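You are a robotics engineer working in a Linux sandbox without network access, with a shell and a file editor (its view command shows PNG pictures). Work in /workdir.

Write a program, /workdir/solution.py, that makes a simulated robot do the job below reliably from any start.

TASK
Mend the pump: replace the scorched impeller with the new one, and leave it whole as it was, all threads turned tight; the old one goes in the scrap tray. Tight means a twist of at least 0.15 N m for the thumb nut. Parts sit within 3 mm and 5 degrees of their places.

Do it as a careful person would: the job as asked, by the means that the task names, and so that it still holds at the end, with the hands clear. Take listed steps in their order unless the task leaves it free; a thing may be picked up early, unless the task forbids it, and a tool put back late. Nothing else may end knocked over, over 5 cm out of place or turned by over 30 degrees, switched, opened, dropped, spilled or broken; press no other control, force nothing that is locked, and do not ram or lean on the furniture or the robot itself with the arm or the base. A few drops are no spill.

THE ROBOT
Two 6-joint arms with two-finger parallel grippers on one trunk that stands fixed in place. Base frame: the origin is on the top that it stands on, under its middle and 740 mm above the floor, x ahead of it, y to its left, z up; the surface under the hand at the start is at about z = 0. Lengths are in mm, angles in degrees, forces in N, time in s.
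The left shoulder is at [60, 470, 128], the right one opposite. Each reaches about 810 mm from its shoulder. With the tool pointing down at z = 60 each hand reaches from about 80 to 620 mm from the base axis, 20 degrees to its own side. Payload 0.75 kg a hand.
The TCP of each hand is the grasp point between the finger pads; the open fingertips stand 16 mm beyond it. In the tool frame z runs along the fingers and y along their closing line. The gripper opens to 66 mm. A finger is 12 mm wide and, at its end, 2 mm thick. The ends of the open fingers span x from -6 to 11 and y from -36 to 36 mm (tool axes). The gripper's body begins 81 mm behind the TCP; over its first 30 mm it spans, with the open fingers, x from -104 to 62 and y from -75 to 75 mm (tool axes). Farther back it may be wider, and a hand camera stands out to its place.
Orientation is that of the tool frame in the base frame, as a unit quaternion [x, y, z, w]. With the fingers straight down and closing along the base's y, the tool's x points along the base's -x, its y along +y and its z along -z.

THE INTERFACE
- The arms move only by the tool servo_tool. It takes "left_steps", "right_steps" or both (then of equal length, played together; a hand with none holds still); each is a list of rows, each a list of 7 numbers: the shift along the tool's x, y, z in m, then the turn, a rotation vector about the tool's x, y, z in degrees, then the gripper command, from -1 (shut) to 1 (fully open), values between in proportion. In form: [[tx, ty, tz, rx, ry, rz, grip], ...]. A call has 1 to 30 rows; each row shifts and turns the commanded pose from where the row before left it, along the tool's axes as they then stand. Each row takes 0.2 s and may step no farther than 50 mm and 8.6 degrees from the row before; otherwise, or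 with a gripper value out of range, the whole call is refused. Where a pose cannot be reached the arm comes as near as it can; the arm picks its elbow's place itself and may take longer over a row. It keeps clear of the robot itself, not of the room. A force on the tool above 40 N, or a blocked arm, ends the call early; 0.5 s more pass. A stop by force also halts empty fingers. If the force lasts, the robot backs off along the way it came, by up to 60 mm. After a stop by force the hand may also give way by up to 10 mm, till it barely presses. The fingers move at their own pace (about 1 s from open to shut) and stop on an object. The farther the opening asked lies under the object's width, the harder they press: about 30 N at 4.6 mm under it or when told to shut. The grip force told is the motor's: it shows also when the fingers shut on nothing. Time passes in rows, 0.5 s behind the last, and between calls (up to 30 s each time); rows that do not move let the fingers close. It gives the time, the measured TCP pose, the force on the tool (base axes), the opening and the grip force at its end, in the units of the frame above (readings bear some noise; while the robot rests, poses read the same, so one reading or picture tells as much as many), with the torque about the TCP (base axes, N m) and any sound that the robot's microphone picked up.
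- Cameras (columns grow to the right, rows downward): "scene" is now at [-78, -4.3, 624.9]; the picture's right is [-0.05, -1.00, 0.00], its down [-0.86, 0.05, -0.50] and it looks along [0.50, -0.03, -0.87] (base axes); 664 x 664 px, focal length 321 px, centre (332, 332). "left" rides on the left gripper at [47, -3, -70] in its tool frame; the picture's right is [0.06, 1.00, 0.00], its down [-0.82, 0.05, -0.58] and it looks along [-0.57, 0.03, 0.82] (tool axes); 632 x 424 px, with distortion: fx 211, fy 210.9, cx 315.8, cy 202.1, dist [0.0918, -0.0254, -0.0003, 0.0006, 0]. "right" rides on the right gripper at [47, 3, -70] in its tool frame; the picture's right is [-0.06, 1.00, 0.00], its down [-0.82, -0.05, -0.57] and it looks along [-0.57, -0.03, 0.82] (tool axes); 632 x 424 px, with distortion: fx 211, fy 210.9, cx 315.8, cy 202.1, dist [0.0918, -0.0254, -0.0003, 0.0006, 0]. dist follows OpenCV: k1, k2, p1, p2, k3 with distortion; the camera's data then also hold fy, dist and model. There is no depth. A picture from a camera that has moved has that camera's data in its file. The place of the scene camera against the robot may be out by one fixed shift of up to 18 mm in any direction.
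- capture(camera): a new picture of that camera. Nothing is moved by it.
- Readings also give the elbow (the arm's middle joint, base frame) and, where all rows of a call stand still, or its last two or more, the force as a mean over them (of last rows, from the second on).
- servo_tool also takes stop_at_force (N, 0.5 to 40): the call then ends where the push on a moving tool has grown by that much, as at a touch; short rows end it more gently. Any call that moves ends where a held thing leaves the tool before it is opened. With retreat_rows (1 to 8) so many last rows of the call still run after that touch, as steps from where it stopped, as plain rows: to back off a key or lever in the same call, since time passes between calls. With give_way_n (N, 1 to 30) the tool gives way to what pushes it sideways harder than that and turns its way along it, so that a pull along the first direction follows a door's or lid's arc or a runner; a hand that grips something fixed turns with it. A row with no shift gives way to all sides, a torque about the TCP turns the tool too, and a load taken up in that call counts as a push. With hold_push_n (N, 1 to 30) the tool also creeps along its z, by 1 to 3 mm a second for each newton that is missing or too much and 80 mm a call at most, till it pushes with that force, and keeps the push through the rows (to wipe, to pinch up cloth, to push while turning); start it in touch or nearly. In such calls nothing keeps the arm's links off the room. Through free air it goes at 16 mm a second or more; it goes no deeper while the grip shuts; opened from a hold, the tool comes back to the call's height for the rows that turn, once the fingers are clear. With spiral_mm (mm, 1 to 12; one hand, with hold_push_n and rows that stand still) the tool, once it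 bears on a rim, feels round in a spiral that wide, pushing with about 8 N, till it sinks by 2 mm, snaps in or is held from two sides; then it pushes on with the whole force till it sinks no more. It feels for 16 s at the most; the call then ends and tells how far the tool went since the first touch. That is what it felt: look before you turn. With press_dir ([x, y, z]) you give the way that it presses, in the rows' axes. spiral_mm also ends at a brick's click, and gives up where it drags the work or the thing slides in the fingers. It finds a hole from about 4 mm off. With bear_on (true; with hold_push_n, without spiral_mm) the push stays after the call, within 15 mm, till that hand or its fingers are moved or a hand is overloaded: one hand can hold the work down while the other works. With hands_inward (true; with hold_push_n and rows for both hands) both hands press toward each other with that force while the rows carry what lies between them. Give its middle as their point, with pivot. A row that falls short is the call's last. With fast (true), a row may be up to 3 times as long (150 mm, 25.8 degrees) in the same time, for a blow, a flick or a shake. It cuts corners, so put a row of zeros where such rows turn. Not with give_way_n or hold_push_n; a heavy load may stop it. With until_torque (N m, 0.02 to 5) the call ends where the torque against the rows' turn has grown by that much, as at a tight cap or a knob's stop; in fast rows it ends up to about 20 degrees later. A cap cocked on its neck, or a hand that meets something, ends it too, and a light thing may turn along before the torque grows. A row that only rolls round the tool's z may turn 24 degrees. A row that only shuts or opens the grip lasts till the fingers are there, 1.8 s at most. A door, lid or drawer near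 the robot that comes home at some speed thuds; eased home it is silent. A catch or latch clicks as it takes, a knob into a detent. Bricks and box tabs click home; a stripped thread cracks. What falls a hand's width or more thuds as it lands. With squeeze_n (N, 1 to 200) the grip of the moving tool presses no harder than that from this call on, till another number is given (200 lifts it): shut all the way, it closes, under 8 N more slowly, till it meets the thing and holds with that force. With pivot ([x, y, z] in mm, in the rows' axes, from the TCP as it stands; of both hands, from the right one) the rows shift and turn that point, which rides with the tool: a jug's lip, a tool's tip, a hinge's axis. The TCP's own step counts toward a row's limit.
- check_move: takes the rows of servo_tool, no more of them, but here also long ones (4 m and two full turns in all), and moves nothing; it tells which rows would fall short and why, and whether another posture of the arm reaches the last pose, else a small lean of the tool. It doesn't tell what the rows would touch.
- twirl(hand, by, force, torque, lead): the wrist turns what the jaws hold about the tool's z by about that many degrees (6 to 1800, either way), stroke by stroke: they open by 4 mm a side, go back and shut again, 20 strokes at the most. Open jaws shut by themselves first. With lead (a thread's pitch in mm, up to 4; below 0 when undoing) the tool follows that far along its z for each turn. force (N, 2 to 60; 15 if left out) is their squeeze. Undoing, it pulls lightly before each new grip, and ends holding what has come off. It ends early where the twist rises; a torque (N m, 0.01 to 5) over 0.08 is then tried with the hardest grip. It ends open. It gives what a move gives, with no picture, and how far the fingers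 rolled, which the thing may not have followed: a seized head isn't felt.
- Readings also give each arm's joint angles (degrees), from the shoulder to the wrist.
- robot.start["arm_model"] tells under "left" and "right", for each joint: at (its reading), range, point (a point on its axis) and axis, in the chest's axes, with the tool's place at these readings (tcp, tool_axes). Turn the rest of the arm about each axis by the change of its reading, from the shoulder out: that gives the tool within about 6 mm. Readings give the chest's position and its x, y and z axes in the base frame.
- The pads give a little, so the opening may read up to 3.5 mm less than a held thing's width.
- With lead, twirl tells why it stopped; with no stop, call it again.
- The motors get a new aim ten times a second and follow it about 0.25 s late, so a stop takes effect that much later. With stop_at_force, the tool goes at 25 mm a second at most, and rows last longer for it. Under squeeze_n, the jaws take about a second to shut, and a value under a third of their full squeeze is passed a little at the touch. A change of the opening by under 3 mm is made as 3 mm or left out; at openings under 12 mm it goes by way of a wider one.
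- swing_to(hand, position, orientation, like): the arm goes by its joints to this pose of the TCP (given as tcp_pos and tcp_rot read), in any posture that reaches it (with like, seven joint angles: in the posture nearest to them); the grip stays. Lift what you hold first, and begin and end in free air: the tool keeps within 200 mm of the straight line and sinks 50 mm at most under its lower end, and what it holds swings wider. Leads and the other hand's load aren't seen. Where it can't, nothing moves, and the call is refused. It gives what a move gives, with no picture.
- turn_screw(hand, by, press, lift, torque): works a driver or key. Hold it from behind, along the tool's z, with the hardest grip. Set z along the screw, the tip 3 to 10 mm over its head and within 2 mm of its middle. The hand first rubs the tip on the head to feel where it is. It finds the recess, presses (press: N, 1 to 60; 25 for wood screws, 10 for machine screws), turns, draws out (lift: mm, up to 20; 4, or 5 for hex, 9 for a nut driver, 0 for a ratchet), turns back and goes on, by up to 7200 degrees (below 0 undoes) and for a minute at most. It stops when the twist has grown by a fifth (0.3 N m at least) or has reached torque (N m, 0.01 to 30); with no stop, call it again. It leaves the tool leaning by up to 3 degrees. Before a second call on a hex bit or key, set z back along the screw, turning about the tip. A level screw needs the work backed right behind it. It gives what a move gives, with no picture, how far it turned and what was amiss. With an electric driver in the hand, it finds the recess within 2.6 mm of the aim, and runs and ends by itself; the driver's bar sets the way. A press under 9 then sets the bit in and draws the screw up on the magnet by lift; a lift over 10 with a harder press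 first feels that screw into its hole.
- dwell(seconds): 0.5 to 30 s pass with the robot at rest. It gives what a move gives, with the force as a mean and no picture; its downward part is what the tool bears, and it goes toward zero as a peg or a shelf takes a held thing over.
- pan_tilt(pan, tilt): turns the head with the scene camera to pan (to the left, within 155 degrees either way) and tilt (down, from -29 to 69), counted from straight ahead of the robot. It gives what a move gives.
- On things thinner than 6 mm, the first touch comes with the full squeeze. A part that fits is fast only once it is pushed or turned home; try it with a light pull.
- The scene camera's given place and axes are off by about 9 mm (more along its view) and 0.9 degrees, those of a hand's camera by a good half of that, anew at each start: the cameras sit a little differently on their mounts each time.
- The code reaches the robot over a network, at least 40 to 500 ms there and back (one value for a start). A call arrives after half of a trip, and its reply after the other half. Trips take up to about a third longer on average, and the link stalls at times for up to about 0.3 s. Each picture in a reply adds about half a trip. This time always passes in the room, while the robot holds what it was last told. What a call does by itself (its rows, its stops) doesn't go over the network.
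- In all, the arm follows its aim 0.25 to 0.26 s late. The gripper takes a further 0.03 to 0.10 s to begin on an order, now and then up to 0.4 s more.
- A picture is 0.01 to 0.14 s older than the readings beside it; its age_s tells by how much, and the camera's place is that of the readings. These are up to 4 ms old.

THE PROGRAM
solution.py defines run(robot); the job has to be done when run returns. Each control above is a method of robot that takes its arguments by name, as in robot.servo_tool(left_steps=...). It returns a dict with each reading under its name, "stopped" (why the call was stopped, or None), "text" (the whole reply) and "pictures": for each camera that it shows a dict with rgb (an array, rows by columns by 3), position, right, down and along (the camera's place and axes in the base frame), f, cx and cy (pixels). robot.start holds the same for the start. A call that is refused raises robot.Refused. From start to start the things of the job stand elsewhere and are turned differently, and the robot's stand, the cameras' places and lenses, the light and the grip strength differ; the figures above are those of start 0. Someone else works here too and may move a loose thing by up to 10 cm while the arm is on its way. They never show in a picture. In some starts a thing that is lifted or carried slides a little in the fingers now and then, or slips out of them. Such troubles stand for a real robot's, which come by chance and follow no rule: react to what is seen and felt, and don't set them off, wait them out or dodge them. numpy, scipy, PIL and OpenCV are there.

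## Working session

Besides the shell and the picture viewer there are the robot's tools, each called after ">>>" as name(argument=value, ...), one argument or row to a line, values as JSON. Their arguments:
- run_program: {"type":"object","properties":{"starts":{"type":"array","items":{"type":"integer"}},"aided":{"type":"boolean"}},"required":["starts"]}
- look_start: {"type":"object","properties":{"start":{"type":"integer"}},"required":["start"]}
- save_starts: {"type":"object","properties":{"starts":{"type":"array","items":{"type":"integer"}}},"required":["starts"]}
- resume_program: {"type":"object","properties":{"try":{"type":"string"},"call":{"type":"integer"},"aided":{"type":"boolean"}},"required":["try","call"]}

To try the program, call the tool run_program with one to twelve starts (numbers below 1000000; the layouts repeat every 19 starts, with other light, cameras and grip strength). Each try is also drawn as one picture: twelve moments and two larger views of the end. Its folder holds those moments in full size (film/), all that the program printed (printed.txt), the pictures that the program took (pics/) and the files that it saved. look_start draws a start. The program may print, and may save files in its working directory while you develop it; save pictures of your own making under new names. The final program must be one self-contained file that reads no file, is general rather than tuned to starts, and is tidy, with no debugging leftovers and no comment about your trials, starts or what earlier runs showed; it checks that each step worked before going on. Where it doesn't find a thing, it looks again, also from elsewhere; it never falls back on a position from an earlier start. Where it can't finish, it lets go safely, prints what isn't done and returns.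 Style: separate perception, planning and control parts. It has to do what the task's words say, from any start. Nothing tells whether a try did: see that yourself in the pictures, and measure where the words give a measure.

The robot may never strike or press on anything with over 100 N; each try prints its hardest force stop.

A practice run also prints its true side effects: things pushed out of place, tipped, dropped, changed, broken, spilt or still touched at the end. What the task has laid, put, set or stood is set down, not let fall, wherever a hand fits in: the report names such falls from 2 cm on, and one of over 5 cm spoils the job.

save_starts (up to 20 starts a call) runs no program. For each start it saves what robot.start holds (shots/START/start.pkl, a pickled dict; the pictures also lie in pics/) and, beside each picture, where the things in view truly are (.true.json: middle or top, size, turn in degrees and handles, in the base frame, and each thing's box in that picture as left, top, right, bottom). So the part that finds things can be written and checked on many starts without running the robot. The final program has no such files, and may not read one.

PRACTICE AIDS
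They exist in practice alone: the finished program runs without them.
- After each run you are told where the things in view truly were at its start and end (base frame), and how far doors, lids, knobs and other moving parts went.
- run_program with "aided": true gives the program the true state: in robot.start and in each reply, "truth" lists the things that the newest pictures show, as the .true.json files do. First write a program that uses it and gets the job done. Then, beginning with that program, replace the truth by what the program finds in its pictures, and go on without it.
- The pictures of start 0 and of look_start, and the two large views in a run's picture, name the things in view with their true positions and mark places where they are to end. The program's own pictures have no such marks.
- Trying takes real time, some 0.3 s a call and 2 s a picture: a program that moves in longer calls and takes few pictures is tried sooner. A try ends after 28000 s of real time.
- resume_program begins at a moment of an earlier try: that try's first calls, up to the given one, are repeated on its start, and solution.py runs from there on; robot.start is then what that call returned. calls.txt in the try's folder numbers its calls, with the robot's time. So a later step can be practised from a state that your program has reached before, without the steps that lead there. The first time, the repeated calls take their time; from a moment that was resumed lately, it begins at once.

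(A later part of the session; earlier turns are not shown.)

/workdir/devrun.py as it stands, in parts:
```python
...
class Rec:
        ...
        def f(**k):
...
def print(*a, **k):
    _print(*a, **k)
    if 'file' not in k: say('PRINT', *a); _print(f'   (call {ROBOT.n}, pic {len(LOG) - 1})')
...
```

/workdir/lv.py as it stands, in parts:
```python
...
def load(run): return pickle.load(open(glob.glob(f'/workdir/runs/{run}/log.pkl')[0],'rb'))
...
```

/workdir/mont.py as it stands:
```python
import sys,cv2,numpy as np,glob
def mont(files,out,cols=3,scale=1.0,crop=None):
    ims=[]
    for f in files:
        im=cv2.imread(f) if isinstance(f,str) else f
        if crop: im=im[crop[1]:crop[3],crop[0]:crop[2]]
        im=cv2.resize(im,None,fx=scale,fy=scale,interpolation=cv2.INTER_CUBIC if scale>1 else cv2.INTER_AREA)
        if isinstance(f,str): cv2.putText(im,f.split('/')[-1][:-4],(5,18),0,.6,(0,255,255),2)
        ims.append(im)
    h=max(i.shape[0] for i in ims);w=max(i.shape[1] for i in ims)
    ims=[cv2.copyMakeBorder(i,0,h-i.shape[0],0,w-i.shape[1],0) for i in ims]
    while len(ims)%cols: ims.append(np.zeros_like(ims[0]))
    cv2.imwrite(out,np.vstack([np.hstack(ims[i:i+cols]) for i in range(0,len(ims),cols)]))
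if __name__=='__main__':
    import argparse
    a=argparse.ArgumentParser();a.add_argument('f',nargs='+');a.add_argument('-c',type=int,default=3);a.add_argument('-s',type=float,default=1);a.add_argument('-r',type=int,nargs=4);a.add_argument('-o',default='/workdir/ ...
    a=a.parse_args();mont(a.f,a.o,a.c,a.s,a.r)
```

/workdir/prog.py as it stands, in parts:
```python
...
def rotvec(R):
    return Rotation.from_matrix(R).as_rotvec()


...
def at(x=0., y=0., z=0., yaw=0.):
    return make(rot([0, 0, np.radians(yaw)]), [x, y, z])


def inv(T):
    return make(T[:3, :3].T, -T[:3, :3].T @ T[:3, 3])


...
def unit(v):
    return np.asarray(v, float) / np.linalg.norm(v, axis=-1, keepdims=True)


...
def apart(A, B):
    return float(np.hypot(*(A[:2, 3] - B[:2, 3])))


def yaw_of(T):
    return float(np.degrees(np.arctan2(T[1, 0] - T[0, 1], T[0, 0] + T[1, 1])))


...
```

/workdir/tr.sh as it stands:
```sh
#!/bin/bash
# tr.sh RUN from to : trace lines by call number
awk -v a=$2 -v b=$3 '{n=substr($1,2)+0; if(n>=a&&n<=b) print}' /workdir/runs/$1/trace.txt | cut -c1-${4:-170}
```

```bash
cd /workdir && ./tr.sh 022_start20 300 420 200; cat lv.py tt.py
```

```text
[300 t566 p87]   follow 27 r tip [222.74  63.81  52.62] F[0.  2.2 1.6] gap 51.8 err [ 0.62 -1.33 -7.21] j [72. 45. 51.  1. 83. 20.]
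[301 t566 p88]     track new impeller 0.95 107 [ 0.02  0.02 -0.07 -0.14  0.13 -0.02]
[301 t566 p88]     find new impeller 0.95 107 [221.64  67.4   11.66   0.12   0.23 148.73]
[301 t566 p88]     colour 1.0
[301 t566 p88] CLOSE_IN
[302 t568 p88]   follow 5 r tip [223.57  67.01  29.72] F[0.8 2.4 1.6] gap 51.8 err [ 1.77 -0.22 -4.94] j [72. 47. 52.  2. 80. 20.]
[307 t573 p88]   settle 5 [ 0.06  0.37 -1.22 -0.14 -0.02  0.05] [ 1.8  2.8 -1. ]
[308 t573 p89]     track new impeller 0.93 104 [ 0.35 -0.05  0.06 -0.72  0.92 -0.08]
[308 t573 p89]     track new impeller 0.91 102 [ 0.03  0.01  0.01 -0.11  0.14  0.09]
[309 t575 p89]   follow 6 r tip [222.8   68.17  20.22] F[0.1 1.5 2.6] gap 51.8 err [0.62 0.56 7.  ] j [72. 46. 55.  2. 76. 20.]
[316 t581 p89]   settle 7 [-0.09  0.38 -0.77  0.17 -0.11  0.16] [0.6 1.2 0.2]
[318 t582 p90]     track new impeller 0.8 88 [ 0.39 -0.03  0.25 -0.6   0.62 -0.37]
[318 t582 p90]     track new impeller 0.81 89 [ 0.03 -0.01  0.09 -0.11  0.04  0.01]
[320 t584 p90]   settle 2 [ 0.06 -0.13 -0.04  0.05 -0.26 -0.31] [ 1.1  0.7 -0.3]
[322 t585 p91]     track new impeller 0.85 93 [-0.46 -0.19  0.1  -0.63  0.84 -0.03]
[322 t585 p91]     track new impeller 0.78 86 [ 0.02 -0.    0.08 -0.1   0.08  0.07]
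[323 t587 p91]   roll 1 (0, 0) True twist -0.02 r tip [222.89  67.65  16.02] F[-1.5 -4.9 -0.1] gap 41.7
[324 t589 p91]   follow 5 r tip [222.56  66.58  39.63] F[ 0.3 -0.8 -1.3] gap 41.7 err [-0.3  -0.81 -6.39] j [72. 46. 51.  2. 81. 21.]
[325 t589 p92]     track new impeller 0.74 73 [-0.57 -1.16  2.27 -1.59  0.91  0.03]
[325 t589 p92] INSERT
[326 t594 p92]   follow 15 r tip [272.17 -75.22 127.93] F[0.7 1.4 1.4] gap 41.7 err [-0.55 -1.04  1.04] j [ 60.  16.  85.   4.  75. -24.]
[327 t594 p93]     track new impeller 0.75 73 [-0.05 -0.33  0.27 -0.46  0.24 -0.5 ]
[327 t594 p93]     pump 40 0.78 170 [-0.95 -0.13  0.35 -0.01  0.28  0.33]
[327 t594 p93]   load [ -0.4   -1.15 126.25] tilt 0.3
[331 t598 p93]   settle 4 [ 0.02 -0.2   0.66 -0.19 -0.07  0.03] [-1.1 -1.1 -0.5]
[332 t598 p94]     track new impeller 0.73 71 [-0.05 -0.15  0.23 -0.21  0.25 -0.13]
[332 t598 p94]     pump 0 0.81 175 [ 0.08 -0.27 -0.01  0.   -0.03  0.08]
[332 t598 p94]   load [ -0.02  -0.13 124.2 ] tilt 0.5
[333 t600 p94]   follow 6 r tip [273.21 -73.91 111.41] F[0.6 0.  1.9] gap 41.7 err [ 0.27 -0.1  -2.01] j [ 60.  16.  88.   3.  71. -25.]
[334 t600 p95]     track new impeller 0.71 69 [-0.09  0.15 -0.14  0.32  0.16  0.24]
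[334 t600 p95]     pump 0 0.81 163 [ 0.1   0.19  0.28  0.05  0.03 -0.16]
[334 t600 p95]   load [  0.07  -0.05 109.87] tilt 0.2
[335 t601 p95]   push [-0.03  0.03 -3.  ] [-0. -0. -0.] r tip [272.74 -74.01 108.93] F[1.6 0.3 2.5] gap 41.7
[336 t601 p96]     track new impeller 0.73 71 [-0.03  0.05 -0.08 -0.01  0.14  0.13]
[336 t601 p96]     pump 0 0.84 171 [-0.11  0.36 -0.08  0.04 -0.02 -0.01]
[336 t601 p96]   load [ -0.12  -0.3  107.67] tilt 0.3
[337 t602 p96]   push [ 0.06  0.15 -3.  ] [-0.   -0.   -0.03] r tip [273.18 -74.6  105.61] F[0.4 0.7 1.1] gap 41.7
[338 t602 p97]     track new impeller 0.72 70 [ 0.03 -0.01  0.08 -0.04 -0.05 -0.03]
[338 t602 p97]     pump 0 0.77 155 [ 0.51 -0.    0.3   0.02 -0.04 -0.09]
[338 t602 p97]   load [ -0.22  -0.57 104.05] tilt 0.2
[339 t604 p97]   push [ 0.11  0.29 -3.  ] [-0.   -0.   -0.04] r tip [272.55 -74.77 104.3 ] F[-0.8 -1.6  9.5] gap 41.7
[340 t604 p98]     track new impeller 0.72 70 [-0.11 -0.01  0.03  0.17  0.25  0.04]
[340 t604 p98]     pump 0 0.8 159 [-0.13 -0.07 -0.43 -0.02 -0.01  0.03]
[340 t604 p98]   load [ -0.39  -0.76 103.5 ] tilt 0.5
[341 t605 p98]   push [ 0.19  0.38 -1.  ] [-0.   -0.   -0.05] r tip [272.65 -74.99 104.5 ] F[-1.6 -3.4 10.1] gap 41.7
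[342 t605 p99]     track new impeller 0.74 72 [-0.01 -0.06  0.09 -0.09 -0.04 -0.01]
[342 t605 p99]     pump 0 0.8 159 [-0.11 -0.23 -0.15 -0.07  0.05 -0.06]
[342 t605 p99]   load [ -0.43  -0.97 103.52] tilt 0.4
[343 t606 p99]   push [ 0.21  0.49 -1.  ] [-0.   -0.   -0.06] r tip [272.67 -74.89 104.66] F[-3.3 -5.  10. ] gap 41.7
[344 t606 p100]     track new impeller 0.73 71 [-0.02  0.04 -0.08 -0.01  0.14  0.07]
[344 t606 p100]     pump 0 0.79 158 [ 0.05  0.01  0.08 -0.   -0.03  0.  ]
[344 t606 p100]   load [ -0.44  -0.94 103.36] tilt 0.6
[345 t607 p100]   push [ 0.21  0.47 -1.  ] [-0.   -0.01 -0.08] r tip [272.68 -74.85 104.5 ] F[-2.8 -6.8 11. ] gap 41.7
[346 t607 p101]     track new impeller 0.73 71 [-0.02 -0.06  0.12 -0.13  0.03 -0.03]
[346 t607 p101]     pump 0 0.8 160 [-0.    0.08  0.    0.02  0.01  0.01]
[346 t607 p101]   load [ -0.46  -0.99 103.4 ] tilt 0.6
[347 t608 p101]   push [ 0.23  0.04 -1.  ] [-0.   -0.02 -0.06] r tip [272.67 -74.68 104.39] F[-3.9 -6.9 10.5] gap 41.7
[348 t608 p102]     track new impeller 0.73 71 [-0.05 -0.42  0.32 -1.23 -0.01 -0.09]
[348 t608 p102]     pump 0 0.78 156 [-0.02  0.07 -0.01  0.03  0.02  0.01]
[348 t608 p102]   load [ -0.52  -1.21 103.63] tilt 1.3
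[349 t610 p102]   push [ 0.25  0.13 -1.  ] [ 0.2  -0.01 -0.03] r tip [272.66 -74.45 104.  ] F[-3.6 -5.6 12.3] gap 41.7
[350 t610 p103]     track new impeller 0.72 70 [ 0.   -0.59  0.24 -2.78 -0.13 -0.1 ]
[350 t610 p103]     pump 0 0.82 163 [ 0.01 -0.31  0.03 -0.04 -0.    0.08]
[350 t610 p103]   load [ -0.53  -1.32 103.43] tilt 3.8
[350 t610 p103] PRINT the new impeller sticks 14.1 mm over its seat; trying again
[350 t610 p103] RECOVER
[351 t613 p103]   follow 12 r tip [271.76 -74.66 147.  ] F[-0.4 -1.8 -2.2] gap 41.7 err [-0.9  -0.4  -1.98] j [ 60.  15.  83.   3.  78. -24.]
[351 t613 p103] INSERT
[352 t615 p103]   follow 4 r tip [273.83 -73.48 125.66] F[0.5 1.1 1.4] gap 41.7 err [ 0.59 -0.55 -0.4 ] j [ 60.  13.  90.   4.  69. -26.]
[353 t615 p104]     track new impeller 0.64 62 [-0.05 -0.9   0.56 -3.22  0.53 -0.41]
[353 t615 p104]     track new impeller 0.7 69 [ 0.66  2.21 -3.16 -2.64 -0.54 -0.37]
[353 t615 p104]     pump 40 0.79 158 [-0.29  0.49  1.27  0.13  0.23  0.12]
[353 t615 p104]   load [  1.14   1.44 120.47] tilt 2.9
[356 t618 p104]   settle 3 [ 0.1  -0.07 -0.58  0.43 -0.05  0.  ] [ 0.   1.6 -0.7]
[357 t618 p105]     track new impeller 0.65 64 [ 0.04  0.19 -0.28  0.08 -0.19  0.05]
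[357 t618 p105]     pump 0 0.71 140 [-0.07 -0.36  0.65  0.02  0.19 -0.15]
[357 t618 p105]   load [ -0.18   0.68 121.81] tilt 0.7
[358 t621 p105]   follow 5 r tip [272.76 -74.98 116.94] F[-0.6 -0.9  0.2] gap 41.7 err [0.27 0.49 0.38] j [ 58.  12.  93.   8.  65. -29.]
[359 t621 p106]     track new impeller 0.71 70 [-0.11 -0.03  0.15  0.08  0.44  0.07]
[359 t621 p106]     pump 0 0.75 147 [ 0.14  0.21 -0.63  0.01 -0.08 -0.18]
[359 t621 p106]   load [  0.11   0.32 113.47] tilt 0.7
[360 t622 p106]   push [-0.06 -0.16 -3.  ] [-0.   -0.05 -0.  ] r tip [272.66 -75.77 115.18] F[-0.2  0.4  1.3] gap 41.7
[361 t622 p107]     track new impeller 0.76 74 [ 0.03 -0.01  0.01 -0.02 -0.16 -0.05]
[361 t622 p107]     pump 0 0.76 148 [ 0.02 -0.15 -0.3  -0.02  0.03 -0.02]
[361 t622 p107]   load [ -0.04  -0.17 111.39] tilt 0.6
[362 t623 p107]   push [ 0.02  0.08 -3.  ] [-0.   -0.01 -0.  ] r tip [273.1  -74.8  113.97] F[0.1 0.8 1.3] gap 41.7
[363 t623 p108]     track new impeller 0.74 73 [-0.03  0.09 -0.09  0.2   0.26  0.04]
[363 t623 p108]     pump 0 0.77 149 [ 0.06  0.21  0.45 -0.    0.03  0.03]
[363 t623 p108]   load [  0.33   0.57 109.34] tilt 0.9
[364 t624 p108]   push [-0.16 -0.29 -3.  ] [-0.01 -0.06 -0.  ] r tip [272.9  -74.84 109.24] F[0.4 1.4 1.8] gap 41.7
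[365 t624 p109]     track new impeller 0.71 70 [ 0.01 -0.08  0.1  -0.13 -0.17  0.02]
[365 t624 p109]     pump 0 0.83 157 [ 0.07  0.33 -0.08 -0.01 -0.01 -0.1 ]
[365 t624 p109]   load [  0.2    0.32 105.24] tilt 0.7
[366 t626 p109]   push [-0.1  -0.16 -3.  ] [-0.   -0.02 -0.  ] r tip [272.33 -75.45 106.23] F[0.6 1.4 1.3] gap 41.7
[367 t626 p110]     track new impeller 0.69 68 [-0.07 -0.08  0.16 -0.05  0.19 -0.1 ]
[367 t626 p110]     pump 0 0.76 145 [ 0.   -0.27  0.05 -0.02  0.02 -0.01]
[367 t626 p110]   load [ -0.42   0.21 102.26] tilt 0.6
[368 t627 p110]   push [ 0.21 -0.1  -3.  ] [-0. -0. -0.] r tip [272.7  -74.79 103.77] F[-0.1  0.8  0.9] gap 41.7
[369 t627 p111]     track new impeller 0.64 62 [-0.27 -2.12  2.09 -0.41  0.17  0.24]
[369 t627 p111]     track new impeller 0.69 67 [-0.49 -3.18  3.24 -0.54  0.53  0.19]
[369 t627 p111]     pump 0 0.75 138 [ 0.09 -0.14 -0.06 -0.04 -0.05  0.  ]
[369 t627 p111]   load [ -0.51  -2.46 103.15] tilt 1.0
[370 t628 p111]   push [ 0.24  1.23 -1.  ] [-0.   -0.14 -0.  ] r tip [272.87 -74.97 102.53] F[-0.2 -0.9  1.9] gap 41.7
[371 t628 p112]     track new impeller 0.68 65 [ 0.01 -0.29  0.31 -0.41 -0.4  -0.03]
[371 t628 p112]     pump 0 0.71 130 [ 0.22 -0.14  0.01  0.03 -0.01 -0.04]
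[371 t628 p112]   load [ -0.54  -2.8  102.17] tilt 0.8
[372 t629 p112]   push [ 0.25  1.4  -3.  ] [ 0.01 -0.04 -0.  ] r tip [272.76 -74.75  99.1 ] F[-1.6 -4.   3.1] gap 41.7
[373 t629 p113]     track new impeller 0.68 65 [ 0.12 -0.1  -0.1  -0.66 -0.36 -0.24]
[373 t629 p113]     pump 0 0.74 136 [-0.13 -0.02 -0.44 -0.04  0.02 -0.02]
[373 t629 p113]   load [-0.23 -2.94 99.11] tilt 1.5
[374 t630 p113]   push [ 0.1   1.47 -3.  ] [ 0.3 -0.  -0. ] r tip [272.85 -74.73  97.72] F[-2.5 -5.5  5.3] gap 41.7
[375 t630 p114]     track new impeller 0.64 61 [ 0.01 -0.11  0.15  0.12 -0.29  0.25]
[375 t630 p114]     track new impeller 0.66 63 [ 0.01 -0.11  0.17  0.11 -0.33  0.3 ]
[375 t630 p114]     pump 0 0.74 135 [ 0.04  0.02  0.35 -0.01 -0.01 -0.01]
[375 t630 p114]   load [-0.25 -3.02 97.12] tilt 1.4
[376 t632 p114]   push [ 0.11  1.39 -3.  ] [ 0.28 -0.   -0.01] r tip [272.9  -74.63  94.49] F[ -4.1 -10.4   5.8] gap 41.7
[377 t632 p115]     track new impeller 0.7 67 [ 0.1   0.01 -0.04 -0.   -0.28 -0.59]
[377 t632 p115]     pump 0 0.75 140 [ 0.04 -0.14  0.44 -0.09  0.04  0.04]
[377 t632 p115]   load [-0.18 -2.86 93.75] tilt 1.4
[378 t633 p115]   push [ 0.07  0.08 -3.  ] [ 0.28 -0.   -0.  ] r tip [273.01 -74.41  93.37] F[ -4.5 -11.9  16.4] gap 41.7
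[379 t633 p116]     track new impeller 0.73 69 [-0.06 -0.24  0.17 -0.63  0.15 -0.1 ]
[379 t633 p116]     pump 0 0.74 137 [ 0.3   0.19 -0.63  0.01 -0.06 -0.09]
[379 t633 p116]   load [-0.23 -3.05 93.84] tilt 1.7
[379 t633 p116] PRINT the new impeller sticks 4.5 mm over its seat; trying again
[379 t633 p116] RECOVER
[380 t637 p116]   follow 12 r tip [271.94 -75.1  140.13] F[ 0.6 -0.5 -2.7] gap 41.7 err [-0.81 -0.59  1.12] j [ 58.  11.  90.   8.  68. -28.]
[380 t637 p116] INSERT
[381 t639 p116]   follow 4 r tip [273.61 -71.45 127.68] F[0.  0.8 0.9] gap 41.7 err [0.52 0.01 2.07] j [ 58.  11.  93.   8.  64. -29.]
[382 t639 p117]     track new impeller 0.75 71 [ 0.24  0.16 -0.26  0.15 -0.66 -0.05]
[382 t639 p117]     pump 40 0.73 141 [-0.66  0.11  1.03  0.3   0.18  0.4 ]
[382 t639 p117]   load [  1.13   0.77 126.07] tilt 1.2
[387 t644 p117]   settle 5 [ 0.39 -0.28  0.58 -0.07 -0.28 -0.04] [ 0.1  1.3 -0.4]
[388 t644 p118]     track new impeller 0.74 70 [-0.23 -0.1   0.17  0.02  0.83 -0.04]
[388 t644 p118]     pump 0 0.7 136 [ 0.04  0.23 -0.37 -0.04  0.06 -0.13]
[388 t644 p118]   load [  0.06  -0.72 124.42] tilt 0.5
[389 t646 p118]   follow 7 r tip [272.52 -71.94 112.99] F[0.7 1.  1.3] gap 41.7 err [-0.49 -0.29  0.32] j [ 58.  12.  94.   8.  62. -30.]
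[390 t646 p119]     track new impeller 0.71 67 [-0.01  0.08 -0.04 -0.02  0.03  0.05]
[390 t646 p119]     pump 0 0.76 147 [-0.1  -0.09 -0.01 -0.1  -0.06 -0.08]
[390 t646 p119]   load [ -0.23  -0.38 112.58] tilt 0.2
[391 t648 p119]   push [ 0.11  0.19 -3.  ] [-0. -0. -0.] r tip [273.32 -71.58 110.41] F[0.2 0.5 1.9] gap 41.7
[392 t648 p120]     track new impeller 0.72 69 [ 0.05  0.04 -0.1   0.21 -0.05 -0.06]
[392 t648 p120]     pump 0 0.74 140 [ 0.38  0.09 -0.15 -0.03 -0.02  0.04]
[392 t648 p120]   load [  0.06  -0.01 110.04] tilt 0.2
[393 t649 p120]   push [-0.03  0.   -3.  ] [-0. -0. -0.] r tip [273.22 -71.4  108.04] F[-0.3  0.5  1.3] gap 41.7
[394 t649 p121]     track new impeller 0.71 68 [-0.03 -0.03  0.07 -0.07  0.17 -0.01]
[394 t649 p121]     pump 0 0.78 149 [ 0.07 -0.07  0.14  0.02 -0.1  -0.08]
[394 t649 p121]   load [  0.39   0.39 107.45] tilt 0.1
[395 t650 p121]   push [-0.19 -0.2  -3.  ] [-0. -0. -0.] r tip [273.43 -71.2  105.51] F[ 0.3 -1.8 12. ] gap 41.7
[396 t650 p122]     track new impeller 0.75 71 [-0.    0.03 -0.02 -0.2  -0.05  0.13]
[396 t650 p122]     pump 0 0.72 138 [-0.21 -0.15 -0.46 -0.01  0.05 -0.05]
[396 t650 p122]   load [  0.6    0.64 105.51] tilt 0.3
[396 t650 p122] PRINT the new impeller sticks 16.2 mm over its seat; trying again
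[396 t650 p122] RECOVER
[397 t654 p122]   follow 12 r tip [273.52 -71.31 149.69] F[ 0.3 -0.1 -1.7] gap 41.7 err [ 0.01 -0.21 -1.28] j [ 58.  11.  89.   8.  69. -29.]
[397 t654 p122] INSERT
[398 t656 p122]   follow 4 r tip [273.08 -70.65 125.77] F[1.3 0.4 1.3] gap 41.7 err [ 0.08  1.1  -0.01] j [ 58.  11.  93.   8.  64. -28.]
[399 t656 p123]     track new impeller 0.77 73 [ 0.03 -0.16  0.08 -0.11 -0.03 -0.31]
[399 t656 p123]     pump 40 0.69 134 [-0.64  0.38  0.62  0.18  0.13  0.26]
[399 t656 p123]   load [  0.5    0.92 124.76] tilt 0.5
[404 t661 p123]   settle 5 [-0.15 -0.65 -0.16 -0.53  0.32 -0.36] [-1.3 -1.7 -0.6]
[405 t661 p124]     track new impeller 0.72 68 [ 0.03 -0.05  0.09 -0.14 -0.45  0.29]
[405 t661 p124]     pump 0 0.74 143 [ 0.52 -0.39 -0.03 -0.17 -0.08 -0.15]
[405 t661 p124]   load [ -0.57  -0.82 123.27] tilt 0.5
[406 t663 p124]   follow 6 r tip [273.87 -72.09 112.51] F[-0.3  0.7  1.1] gap 41.7 err [ 0.94 -0.48 -0.11] j [ 58.  12.  94.   9.  62. -30.]
[407 t663 p125]     track new impeller 0.74 70 [-0.02 -0.01  0.04  0.01  0.06  0.01]
[407 t663 p125]     pump 0 0.81 156 [-0.06  0.25 -0.31  0.08  0.07  0.02]
[407 t663 p125]   load [  0.87  -0.7  112.56] tilt 0.4
[408 t664 p125]   push [-0.44  0.34 -3.  ] [-0. -0. -0.] r tip [273.37 -72.84 109.01] F[0.1 0.7 1.7] gap 41.7
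[409 t664 p126]     track new impeller 0.72 68 [-0.08 -0.03  0.03  0.22  0.4  -0.09]
[409 t664 p126]     pump 0 0.82 156 [ 0.28 -0.19  0.12 -0.2  -0.12 -0.01]
[409 t664 p126]   load [  0.29  -1.55 108.66] tilt 0.4
[410 t666 p126]   push [-0.16  0.77 -3.  ] [-0. -0. -0.] r tip [273.22 -72.08 105.9 ] F[-0.1  0.1  1.8] gap 41.7
[411 t666 p127]     track new impeller 0.74 70 [ 0.01  0.08 -0.08 -0.04  0.03  0.09]
[411 t666 p127]     pump 0 0.78 149 [ 0.05  0.03 -0.03  0.11  0.04 -0.19]
[411 t666 p127]   load [  0.11  -0.34 105.6 ] tilt 0.4
[412 t667 p127]   push [-0.06  0.17 -3.  ] [-0. -0. -0.] r tip [273.21 -71.47 105.7 ] F[-0.5 -2.9 12.6] gap 41.7
[413 t667 p128]     track new impeller 0.71 67 [-0.06  0.03 -0.06 -0.19  0.18  0.03]
[413 t667 p128]     pump 0 0.76 145 [ 0.03 -0.14 -0.17 -0.1  -0.01  0.07]
[413 t667 p128]   load [  0.16   0.07 105.48] tilt 0.6
[413 t667 p128] PRINT the new impeller sticks 16.2 mm over its seat; trying again
[413 t667 p128] RECOVER
[414 t670 p128]   follow 12 r tip [272.09 -72.93 150.19] F[-0.3 -0.2 -2.5] gap 41.7 err [-1.1  -1.41 -0.69] j [ 58.  10.  90.   8.  69. -29.]
[414 t670 p128] INSERT
[415 t672 p128]   follow 4 r tip [272.52 -71.29 125.  ] F[0.1 0.  0.7] gap 41.7 err [-0.5   0.3  -0.71] j [ 58.  11.  93.   8.  64. -29.]
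[416 t672 p129]     track new impeller 0.71 67 [ 0.06 -0.26  0.18 -0.45 -0.04 -0.15]
[416 t672 p129]     pump 40 0.73 140 [-0.25  0.24  0.51  0.15  0.02  0.18]
[416 t672 p129]   load [ -0.26   0.14 124.26] tilt 0.6
[418 t675 p129]   settle 2 [ 0.15 -0.08 -0.57 -0.76  0.16  0.27] [ 1.   2.2 -0.5]
[419 t675 p130]     track new impeller 0.73 68 [-0.   -0.03  0.05 -0.1  -0.25  0.12]
[419 t675 p130]     pump 0 0.72 141 [-0.25 -0.12 -0.19 -0.06  0.01  0.03]
[419 t675 p130]   load [  0.34  -0.34 123.  ] tilt 0.8
[420 t677 p130]   follow 6 r tip [274.28 -71.93 112.5 ] F[1.2 0.9 1.6] gap 41.7 err [ 1.21 -0.62 -0.02] j [ 58.  11.  95.   9.  61. -30.]
import pickle,sys,glob,cv2,numpy as np,argparse
from mont import mont
def load(run): return pickle.load(open(glob.glob(f'/workdir/runs/{run}/log.pkl')[0],'rb'))
def pic(l):
    p=dict(l['pic']);p['rgb']=cv2.imdecode(p['rgb'],1);return p
def getview(l):
    import prog
    v=prog.View(pic(l))
    if 'pose' in l: v.pose=l['pose']@l['mount'];v.hide_fingers(l['pose'],l['gap'])
    return v
def show(items,cols=3,scale=1,crop=None,fits=True):
    ims=[]
    for name,l in items:
        im=pic(l)['rgb'][:,:,::-1].copy();o=np.zeros(2)
        if crop: im=im[crop[1]:crop[3],crop[0]:crop[2]];o=np.array(crop[:2])
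        im=cv2.resize(im,None,fx=scale,fy=scale,interpolation=cv2.INTER_CUBIC if scale>1 else cv2.INTER_AREA)
        txt=''
        for f,col in zip(l['fits'][-3:] if fits else [],[(0,0,255),(255,0,255),(0,255,255)]):
            for p in f['pix']:
                q=(p-o+.5)*scale-.5;cv2.circle(im,(int(q[0]*16),int(q[1]*16)),14,col,-1,cv2.LINE_AA,4)
            txt+=f" {f['share']:.2f}"
        cv2.putText(im,f"{name} {l['where'][-40:]}{txt}",(3,14),0,.45,(0,255,255),1);ims.append(im)
    mont(ims,'/workdir/v/a.png',cols)
if __name__=='__main__':
    a=argparse.ArgumentParser();a.add_argument('i',nargs='+');a.add_argument('-c',type=int,default=3);a.add_argument('-s',type=float,default=1);a.add_argument('-r',type=int,nargs=4);a.add_argument('-n',action='store_true')
    a=a.parse_args();items=[]
    for x in a.i:
        if '_' in x: L=load(x);run=x
        else: items.append((run[-3:]+':'+x,L[int(x)]))
    show(items,a.c,a.s,a.r,not a.n)
import lv,sys
L=lv.load(sys.argv[1])
for i in sys.argv[3:]:
    l=L[int(i)];print(i,l['n'],[(t['name'][-8:],t['centre'],t['yaw'],t['tilt'],t.get('foot_top_z')) for t in l['truth'] or [] if any(k in t['name'] for k in sys.argv[2].split(',')) and 'centre' in t])
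```

```bash
cd /workdir && ls runs; nproc; cat runs/022_start20/printed.txt
```

```text
002_start0
003_start0
004_start0
005_start0
006_start0
007_start0
008_start0
009_start0
010_start0
011_start0
012_start0
013_start0
014_start0
015_start0
016_start0
017_start0
018_start1
018_start2
018_start3
018_start4
019_start9
020_start0
020_start2
021_start0
021_start1
021_start18
021_start2
021_start4
021_start9
022_start20
022_start22
022_start23
022_start27
022_start28
022_start29
022_start32
022_start33
022_start34
022_start35
022_start36
022_start37
2
0 find the pump call 0 | 1 take off nut 1 call 11 | 2 take off nut 2 call 80 | 3 take off nut 3 call 147 | 4 take off the housing call 206 | 5 put the scorched impeller in the tray call 235 | 6 fit the new impeller call 259 | the new impeller sticks 14.1 mm over its seat; trying again
   (call 350, pic 103)
the new impeller sticks 4.5 mm over its seat; trying again
   (call 379, pic 116)
the new impeller sticks 16.2 mm over its seat; trying again
   (call 396, pic 122)
the new impeller sticks 16.2 mm over its seat; trying again
   (call 413, pic 128)
the new impeller sticks 15.8 mm over its seat; trying again
   (call 429, pic 135)
GIVING UP the new impeller sticks 16.0 mm over its seat
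   (call 444, pic 142)
```

```bash
cd /workdir && python - <<'E'
import lv
L=lv.load('022_start20')
for t in L[96]['truth']: print(t)
E
cat > t15.py <<'E'
# compare estimated load (relative to pump) with the truth during insert
import lv,sys,numpy as np,prog as P
np.set_printoptions(precision=2,suppress=True,linewidth=200)
run=sys.argv[1];key=sys.argv[2]
L=lv.load(run)
for i,l in enumerate(L):
    if 'insert' not in l['where']: continue
    tr=[f for f in l['fits'] if f['kind']=='track' and key in f['name']];pu=[f for f in l['fits'] if f['kind']=='pump']
    if not tr or not pu: continue
    best=lambda fs:max(fs,key=lambda f:f['share']*f['count']/(f['count']+10))
    rel=P.inv(best(pu)['pose'])@best(tr)['pose']
    T={t['name']:t for t in l['truth'] if 'centre' in t}
    m=[t for n,t in T.items() if 'motor' in n];n=[t for n,t in T.items() if key in n]
    if not m or not n: print(i,'no truth',list(T));continue
    m=m[0];n=n[0]
    print(i,l['n'],'est',rel[:3,3],np.degrees(P.rotvec(rel[:3,:3]@P.at(yaw=-P.yaw_of(rel))[:3,:3]))[:2],'true',n['centre'],n['tilt'],n.get('foot_top_z'),'motor',m['centre'],m['yaw'],m['tilt'])
E
python t15.py 022_start20 'new imp'
```

```text
{'name': 'pump housing', 'centre': [408.0, -216.0, 39.0], 'size': [101.0, 123.0, 56.0], 'yaw': -121.0, 'tilt': 0, 'foot_top_z': [11.0, 67.0]}
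{'name': 'new impeller', 'centre': [279.0, -79.0, 114.0], 'size': [44.0, 44.0, 17.0], 'yaw': -179.0, 'tilt': 2, 'foot_top_z': [104.0, 123.0]}
{'name': 'thumb nut', 'centre': [424.0, -37.0, 18.0], 'size': [23.0, 22.0, 14.0], 'yaw': 139.0, 'tilt': 0, 'foot_top_z': [11.0, 25.0]}
{'name': 'thumb nut', 'centre': [391.0, -316.0, 18.0], 'size': [23.0, 22.0, 14.0], 'yaw': -60.0, 'tilt': 0, 'foot_top_z': [11.0, 25.0]}
{'name': 'thumb nut', 'centre': [430.0, -364.0, 18.0], 'size': [23.0, 22.0, 14.0], 'yaw': -55.0, 'tilt': 0, 'foot_top_z': [11.0, 25.0]}
{'name': 'scorched impeller', 'centre': [283.0, -292.0, 24.0], 'size': [44.0, 44.0, 17.0], 'yaw': -88.0, 'tilt': 0, 'foot_top_z': [15.0, 32.0]}
{'name': 'pump scrap', 'top': [281.0, -295.0, 15.0], 'size': [114.0, 89.0], 'yaw': -90.0}
{'name': 'pump motor', 'centre': [280.0, -80.0, 67.0], 'size': [140.0, 112.0, 112.0], 'yaw': -90.0, 'tilt': 0, 'foot_top_z': [11.0, 123.0]}
{'name': 'pump job board', 'centre': [341.0, -80.0, 17.0], 'size': [740.0, 320.0, 33.0], 'yaw': -90.0, 'tilt': 0, 'foot_top_z': [0.0, 33.0]}
{'name': 'scrap tray', 'centre': [281.0, -295.0, 25.0], 'size': [120.0, 95.0, 28.0], 'yaw': -90.0, 'tilt': 0, 'foot_top_z': [11.0, 39.0]}
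93 327 est [ -0.4   -1.15 126.25] [-0.11  0.32] true [279.0, -80.0, 132.0] 2 [123.0, 141.0] motor [280.0, -80.0, 67.0] -90.0 0
94 332 est [ -0.02  -0.13 124.2 ] [-0.4   0.22] true [279.0, -79.0, 130.0] 1 [121.0, 139.0] motor [280.0, -80.0, 67.0] -90.0 0
95 334 est [  0.07  -0.05 109.87] [ 0.23 -0.04] true [279.0, -79.0, 116.0] 2 [106.0, 125.0] motor [280.0, -80.0, 67.0] -90.0 0
96 336 est [ -0.12  -0.3  107.67] [0.23 0.1 ] true [279.0, -79.0, 114.0] 2 [104.0, 123.0] motor [280.0, -80.0, 67.0] -90.0 0
97 338 est [ -0.22  -0.57 104.05] [0.13 0.12] true [279.0, -79.0, 110.0] 2 [100.0, 119.0] motor [280.0, -80.0, 67.0] -90.0 0
98 340 est [ -0.39  -0.76 103.5 ] [0.28 0.39] true [279.0, -80.0, 109.0] 2 [100.0, 119.0] motor [280.0, -80.0, 67.0] -90.0 0
99 342 est [ -0.43  -0.97 103.52] [0.18 0.36] true [279.0, -80.0, 109.0] 2 [100.0, 118.0] motor [280.0, -80.0, 67.0] -90.0 0
100 344 est [ -0.44  -0.94 103.36] [0.18 0.54] true [279.0, -80.0, 109.0] 2 [100.0, 118.0] motor [280.0, -80.0, 67.0] -90.0 0
101 346 est [ -0.46  -0.99 103.4 ] [0.07 0.57] true [279.0, -80.0, 109.0] 1 [100.0, 118.0] motor [280.0, -80.0, 67.0] -90.0 0
102 348 est [ -0.52  -1.21 103.63] [-1.16  0.54] true [279.0, -79.0, 109.0] 0 [100.0, 118.0] motor [280.0, -80.0, 67.0] -90.0 0
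103 350 est [ -0.53  -1.32 103.43] [-3.79  0.44] true [279.0, -79.0, 109.0] 3 [99.0, 119.0] motor [280.0, -80.0, 67.0] -90.0 0
104 353 est [  1.14   1.44 120.47] [-2.76 -0.9 ] true [280.0, -79.0, 129.0] 3 [119.0, 139.0] motor [280.0, -80.0, 67.0] -90.0 0
105 357 est [ -0.18   0.68 121.81] [ 0.49 -0.44] true [279.0, -80.0, 131.0] 1 [122.0, 140.0] motor [280.0, -80.0, 67.0] -90.0 0
106 359 est [  0.11   0.32 113.47] [0.22 0.68] true [279.0, -81.0, 122.0] 1 [113.0, 131.0] motor [280.0, -80.0, 67.0] -90.0 0
107 361 est [ -0.04  -0.17 111.39] [0.2  0.52] true [279.0, -81.0, 120.0] 1 [111.0, 129.0] motor [280.0, -80.0, 67.0] -90.0 0
108 363 est [  0.33   0.57 109.34] [0.54 0.71] true [279.0, -80.0, 118.0] 1 [109.0, 127.0] motor [280.0, -80.0, 67.0] -90.0 0
109 365 est [  0.2    0.32 105.24] [0.4  0.57] true [279.0, -81.0, 114.0] 1 [105.0, 123.0] motor [280.0, -80.0, 67.0] -90.0 0
110 367 est [ -0.42   0.21 102.26] [0.4  0.46] true [279.0, -81.0, 111.0] 1 [102.0, 120.0] motor [280.0, -80.0, 67.0] -90.0 0
111 369 est [ -0.51  -2.46 103.15] [0.01 0.95] true [279.0, -80.0, 108.0] 1 [100.0, 117.0] motor [280.0, -80.0, 67.0] -90.0 0
112 371 est [ -0.54  -2.8  102.17] [-0.54  0.62] true [279.0, -80.0, 107.0] 1 [98.0, 116.0] motor [280.0, -80.0, 67.0] -90.0 0
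113 373 est [-0.23 -2.94 99.11] [-1.48  0.35] true [279.0, -80.0, 104.0] 0 [95.0, 113.0] motor [280.0, -80.0, 67.0] -90.0 0
114 375 est [-0.25 -3.02 97.12] [-1.42  0.12] true [279.0, -80.0, 102.0] 0 [94.0, 111.0] motor [280.0, -80.0, 67.0] -90.0 0
115 377 est [-0.18 -2.86 93.75] [-1.43 -0.12] true [279.0, -80.0, 99.0] 0 [90.0, 107.0] motor [280.0, -80.0, 67.0] -90.0 0
116 379 est [-0.23 -3.05 93.84] [-1.65  0.1 ] true [279.0, -80.0, 99.0] 0 [90.0, 107.0] motor [280.0, -80.0, 67.0] -90.0 0
117 382 est [  1.13   0.77 126.07] [ 0.11 -1.21] true [280.0, -77.0, 131.0] 2 [122.0, 141.0] motor [280.0, -80.0, 67.0] -90.0 0
118 388 est [  0.06  -0.72 124.42] [-0.01  0.48] true [279.0, -78.0, 130.0] 2 [120.0, 139.0] motor [280.0, -80.0, 67.0] -90.0 0
119 390 est [ -0.23  -0.38 112.58] [-0.14 -0.08] true [279.0, -78.0, 118.0] 1 [109.0, 127.0] motor [280.0, -80.0, 67.0] -90.0 0
120 392 est [  0.06  -0.01 110.04] [ 0.11 -0.15] true [279.0, -77.0, 115.0] 1 [106.0, 125.0] motor [280.0, -80.0, 67.0] -90.0 0
121 394 est [  0.39   0.39 107.45] [-0.05  0.09] true [280.0, -77.0, 113.0] 1 [103.0, 122.0] motor [280.0, -80.0, 67.0] -90.0 0
122 396 est [  0.6    0.64 105.51] [-0.25 -0.03] true [280.0, -77.0, 111.0] 1 [101.0, 120.0] motor [280.0, -80.0, 67.0] -90.0 0
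123 399 est [  0.5    0.92 124.76] [-0.41 -0.24] true [280.0, -76.0, 130.0] 1 [121.0, 139.0] motor [280.0, -80.0, 67.0] -90.0 0
124 405 est [ -0.57  -0.82 123.27] [-0.5  -0.05] true [279.0, -78.0, 128.0] 1 [119.0, 137.0] motor [280.0, -80.0, 67.0] -90.0 0
125 407 est [  0.87  -0.7  112.56] [-0.41 -0.1 ] true [280.0, -78.0, 118.0] 1 [108.0, 127.0] motor [280.0, -80.0, 67.0] -90.0 0
126 409 est [  0.29  -1.55 108.66] [-0.08  0.44] true [280.0, -79.0, 114.0] 1 [105.0, 123.0] motor [280.0, -80.0, 67.0] -90.0 0
127 411 est [  0.11  -0.34 105.6 ] [-0.13  0.42] true [280.0, -77.0, 111.0] 1 [102.0, 120.0] motor [280.0, -80.0, 67.0] -90.0 0
128 413 est [  0.16   0.07 105.48] [-0.11  0.56] true [280.0, -77.0, 111.0] 1 [102.0, 120.0] motor [280.0, -80.0, 67.0] -90.0 0
129 416 est [ -0.26   0.14 124.26] [-0.61  0.06] true [279.0, -77.0, 129.0] 1 [120.0, 138.0] motor [280.0, -80.0, 67.0] -90.0 0
130 419 est [  0.34  -0.34 123.  ] [-0.79 -0.09] true [280.0, -77.0, 128.0] 1 [119.0, 137.0] motor [280.0, -80.0, 67.0] -90.0 0
131 421 est [  0.64  -0.58 112.12] [ 0.11 -0.12] true [280.0, -78.0, 117.0] 2 [108.0, 126.0] motor [280.0, -80.0, 67.0] -90.0 0
132 423 est [  0.99  -0.07 110.03] [0.21 0.01] true [280.0, -77.0, 115.0] 2 [105.0, 124.0] motor [280.0, -80.0, 67.0] -90.0 0
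133 425 est [  1.07   0.15 107.05] [ 0.4 -0.1] true [280.0, -77.0, 112.0] 2 [103.0, 122.0] motor [280.0, -80.0, 67.0] -90.0 0
134 427 est [  0.52  -0.47 105.39] [ 0.3 -0.1] true [280.0, -78.0, 111.0] 2 [101.0, 120.0] motor [280.0, -80.0, 67.0] -90.0 0
135 429 est [  0.64  -0.06 105.12] [ 0.28 -0.33] true [280.0, -77.0, 111.0] 1 [101.0, 120.0] motor [280.0, -80.0, 67.0] -90.0 0
136 432 est [  1.68  -0.61 126.34] [ 0.05 -0.52] true [281.0, -78.0, 132.0] 1 [123.0, 141.0] motor [280.0, -80.0, 67.0] -90.0 0
137 434 est [ -0.67  -0.45 123.79] [-0.1   0.11] true [278.0, -78.0, 129.0] 1 [120.0, 138.0] motor [280.0, -80.0, 67.0] -90.0 0
138 436 est [ -0.58  -0.06 112.63] [0.04 0.98] true [279.0, -77.0, 118.0] 1 [109.0, 127.0] motor [280.0, -80.0, 67.0] -90.0 0
139 438 est [ -0.39   0.35 109.82] [-0.01  0.64] true [279.0, -77.0, 115.0] 1 [106.0, 124.0] motor [280.0, -80.0, 67.0] -90.0 0
140 440 est [ -0.23   0.91 107.26] [0.26 1.08] true [279.0, -76.0, 113.0] 1 [103.0, 122.0] motor [280.0, -80.0, 67.0] -90.0 0
141 442 est [  0.22   0.41 105.31] [0.03 0.7 ] true [280.0, -77.0, 111.0] 1 [102.0, 120.0] motor [280.0, -80.0, 67.0] -90.0 0
142 444 est [  0.19   0.32 105.33] [0.26 0.48] true [280.0, -77.0, 111.0] 1 [102.0, 120.0] motor [280.0, -80.0, 67.0] -90.0 0
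```

```bash
cd /workdir && python lv.py 022_start20 96 110 111 122 -c 2 -s 3 -r 170 130 470 350
```

```text
(no output)
```

View /workdir/v/a.png

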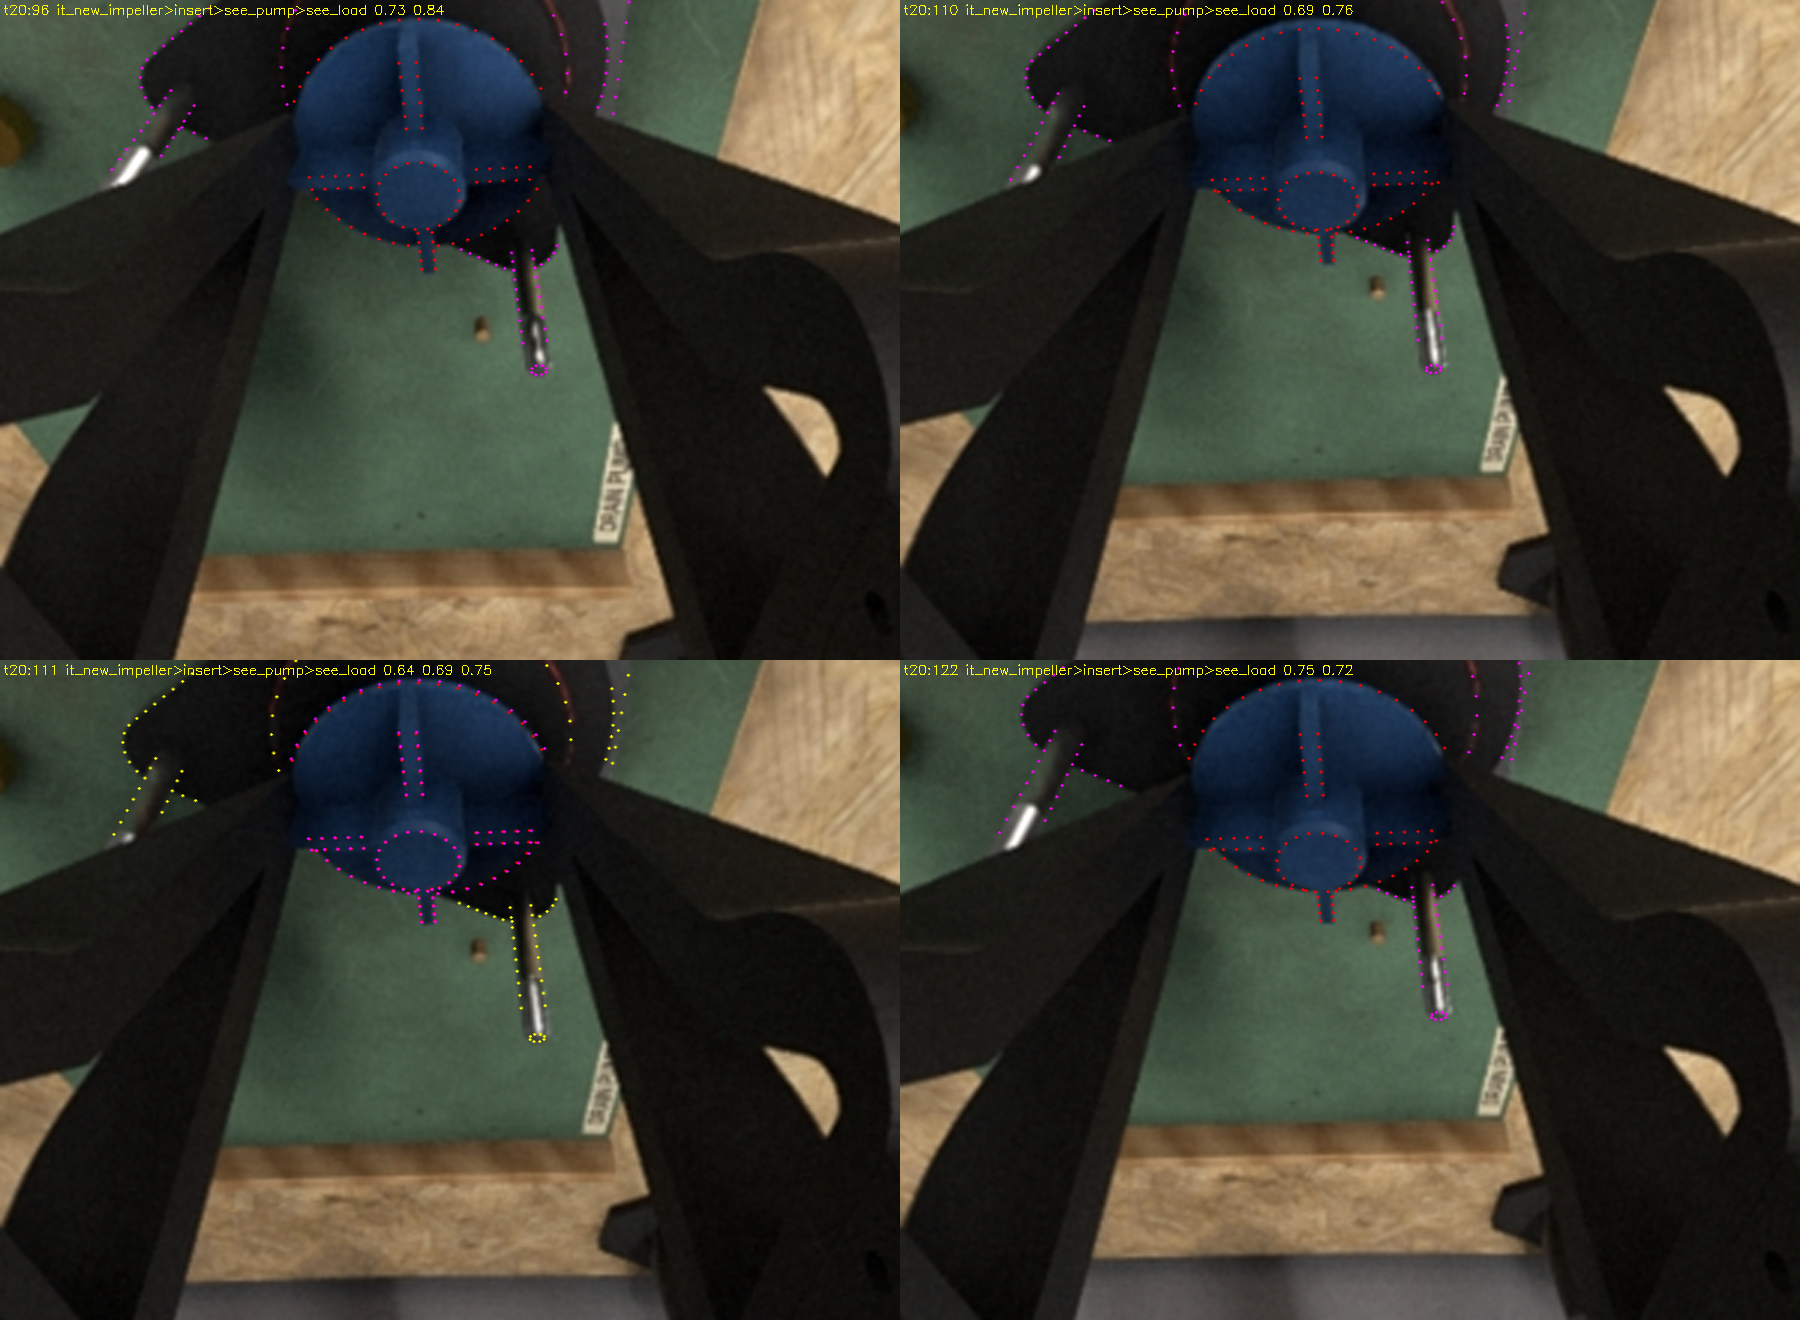

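```bash
cd /workdir && cat > t16.py <<'E'
# cache of insert pictures: view, pump fit, load fit, truth
import lv,sys,glob,pickle,numpy as np,prog as P,os
out=[]
for d in sorted(glob.glob('runs/02[12]_*')):
    run=os.path.basename(d)
    try: L=lv.load(run)
    except Exception as e: print(run,e);continue
    for i,l in enumerate(L):
        if 'insert' not in l['where'] and 'leave_on' not in l['where']: continue
        tr=[f for f in l['fits'] if f['kind']=='track'];pu=[f for f in l['fits'] if f['kind']=='pump']
        if not tr or not pu: continue
        best=lambda fs:max(fs,key=lambda f:f['share']*f['count']/(f['count']+10))
        out.append(dict(run=run,i=i,l=l,name=tr[0]['name'],load=best(tr),pump=best(pu)))
pickle.dump(out,open('ins.pkl','wb'));print(len(out))
E
python t16.py
cat > t17.py <<'E'
import pickle,numpy as np,prog as P,sys,collections
np.set_printoptions(precision=2,suppress=True,linewidth=200)
D=pickle.load(open('ins.pkl','rb'))
for name in ('new impeller','housing','thumb nut'):
    print(name)
    R=collections.defaultdict(list)
    for d in D:
        if d['name']!=name or 'insert' not in d['l']['where']: continue
        rel=P.inv(d['pump']['pose'])@d['load']['pose']
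        T=[t for t in d['l']['truth'] if 'centre' in t and name in t['name'] and t['centre'][2]>80]
        if not T: continue
        w=d['pump']['ref']@rel
        t=min(T,key=lambda t:np.hypot(*(np.array(t['centre'][:2])-w[:2,3])))
        h={'new impeller':8.5,'housing':28,'thumb nut':7}[name]
        seat={'new impeller':P.IMPELLER_SEAT,'housing':P.HOUSING_SEAT}.get(name)
        if seat is None: seat=min(P.NUT_SEATS,key=lambda s:P.apart(s,rel))
        cam=P.inv(d['pump']['pose'])@d['load']['cam']
        ahead=P.unit((cam[:3,3]-rel[:3,3])*[1,1,0]);side=np.cross([0,0,1],ahead)
        o=rel[:3,3]-seat[:3,3]
        R[d['run']].append([rel[2,3]+h-t['centre'][2],o@ahead,o@side,t['centre'][2]-h-seat[2,3]])
    for run,r in R.items():
        r=np.array(r);on=r[r[:,3]<{'new impeller':8,'housing':20,'thumb nut':7}[name]]
        print(run,len(r),'dz %.2f sd %.2f'%(r[:,0].mean(),r[:,0].std()),'on seat: toward cam, side',len(on),on[:,1:3].mean(0) if len(on) else '')
E
python t17.py
```

```text
880
new impeller
021_start0 18 dz 1.43 sd 0.57 on seat: toward cam, side 10 [0.41 0.25]
021_start2 13 dz 1.04 sd 0.75 on seat: toward cam, side 7 [0.65 0.15]
022_start20 50 dz 2.66 sd 1.21 on seat: toward cam, side 4 [2.98 0.05]
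022_start22 29 dz 1.49 sd 0.59 on seat: toward cam, side 6 [ 0.35 -0.05]
022_start23 38 dz 1.01 sd 0.43 on seat: toward cam, side 8 [0.34 0.16]
022_start27 36 dz 0.70 sd 0.35 on seat: toward cam, side 14 [0.22 0.09]
022_start28 23 dz 0.54 sd 0.36 on seat: toward cam, side 8 [0.19 0.22]
022_start29 53 dz 1.72 sd 0.50 on seat: toward cam, side 11 [0.36 0.2 ]
022_start33 15 dz -0.00 sd 0.27 on seat: toward cam, side 9 [-0.04  0.1 ]
022_start36 54 dz 1.55 sd 0.43 on seat: toward cam, side 16 [ 0.49 -0.02]
022_start37 25 dz 0.44 sd 0.65 on seat: toward cam, side 8 [0.42 0.04]
housing
021_start0 25 dz -0.56 sd 0.47 on seat: toward cam, side 10 [-0.03  0.04]
022_start22 20 dz 0.83 sd 0.36 on seat: toward cam, side 8 [-0.1  -0.04]
022_start23 26 dz -0.34 sd 0.38 on seat: toward cam, side 11 [-0.09 -0.01]
022_start27 23 dz -1.05 sd 0.48 on seat: toward cam, side 8 [0.11 0.34]
022_start28 28 dz -0.15 sd 0.39 on seat: toward cam, side 8 [-0.25  0.13]
022_start29 24 dz 0.70 sd 0.38 on seat: toward cam, side 10 [-0.01  0.03]
022_start33 27 dz -1.10 sd 0.58 on seat: toward cam, side 8 [0.16 0.53]
022_start36 29 dz -1.57 sd 0.61 on seat: toward cam, side 11 [0.   0.71]
022_start37 26 dz -0.35 sd 0.33 on seat: toward cam, side 12 [-0.27  0.1 ]
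thumb nut
021_start0 27 dz -0.50 sd 0.60 on seat: toward cam, side 7 [-0.05 -0.24]
022_start22 42 dz 0.03 sd 0.38 on seat: toward cam, side 5 [-0.08 -0.34]
022_start23 31 dz -0.20 sd 0.27 on seat: toward cam, side 6 [ 0.22 -0.21]
022_start27 27 dz -0.43 sd 0.35 on seat: toward cam, side 6 [-0.27  0.21]
022_start28 33 dz 0.14 sd 0.34 on seat: toward cam, side 4 [ 0.33 -0.27]
022_start29 25 dz -0.55 sd 0.46 on seat: toward cam, side 3 [ 0.03 -0.28]
022_start33 30 dz -0.25 sd 0.40 on seat: toward cam, side 8 [ 0.14 -0.21]
022_start36 35 dz -1.11 sd 0.37 on seat: toward cam, side 10 [-0.37  0.08]
022_start37 29 dz -0.09 sd 0.39 on seat: toward cam, side 7 [0.38 0.11]
```

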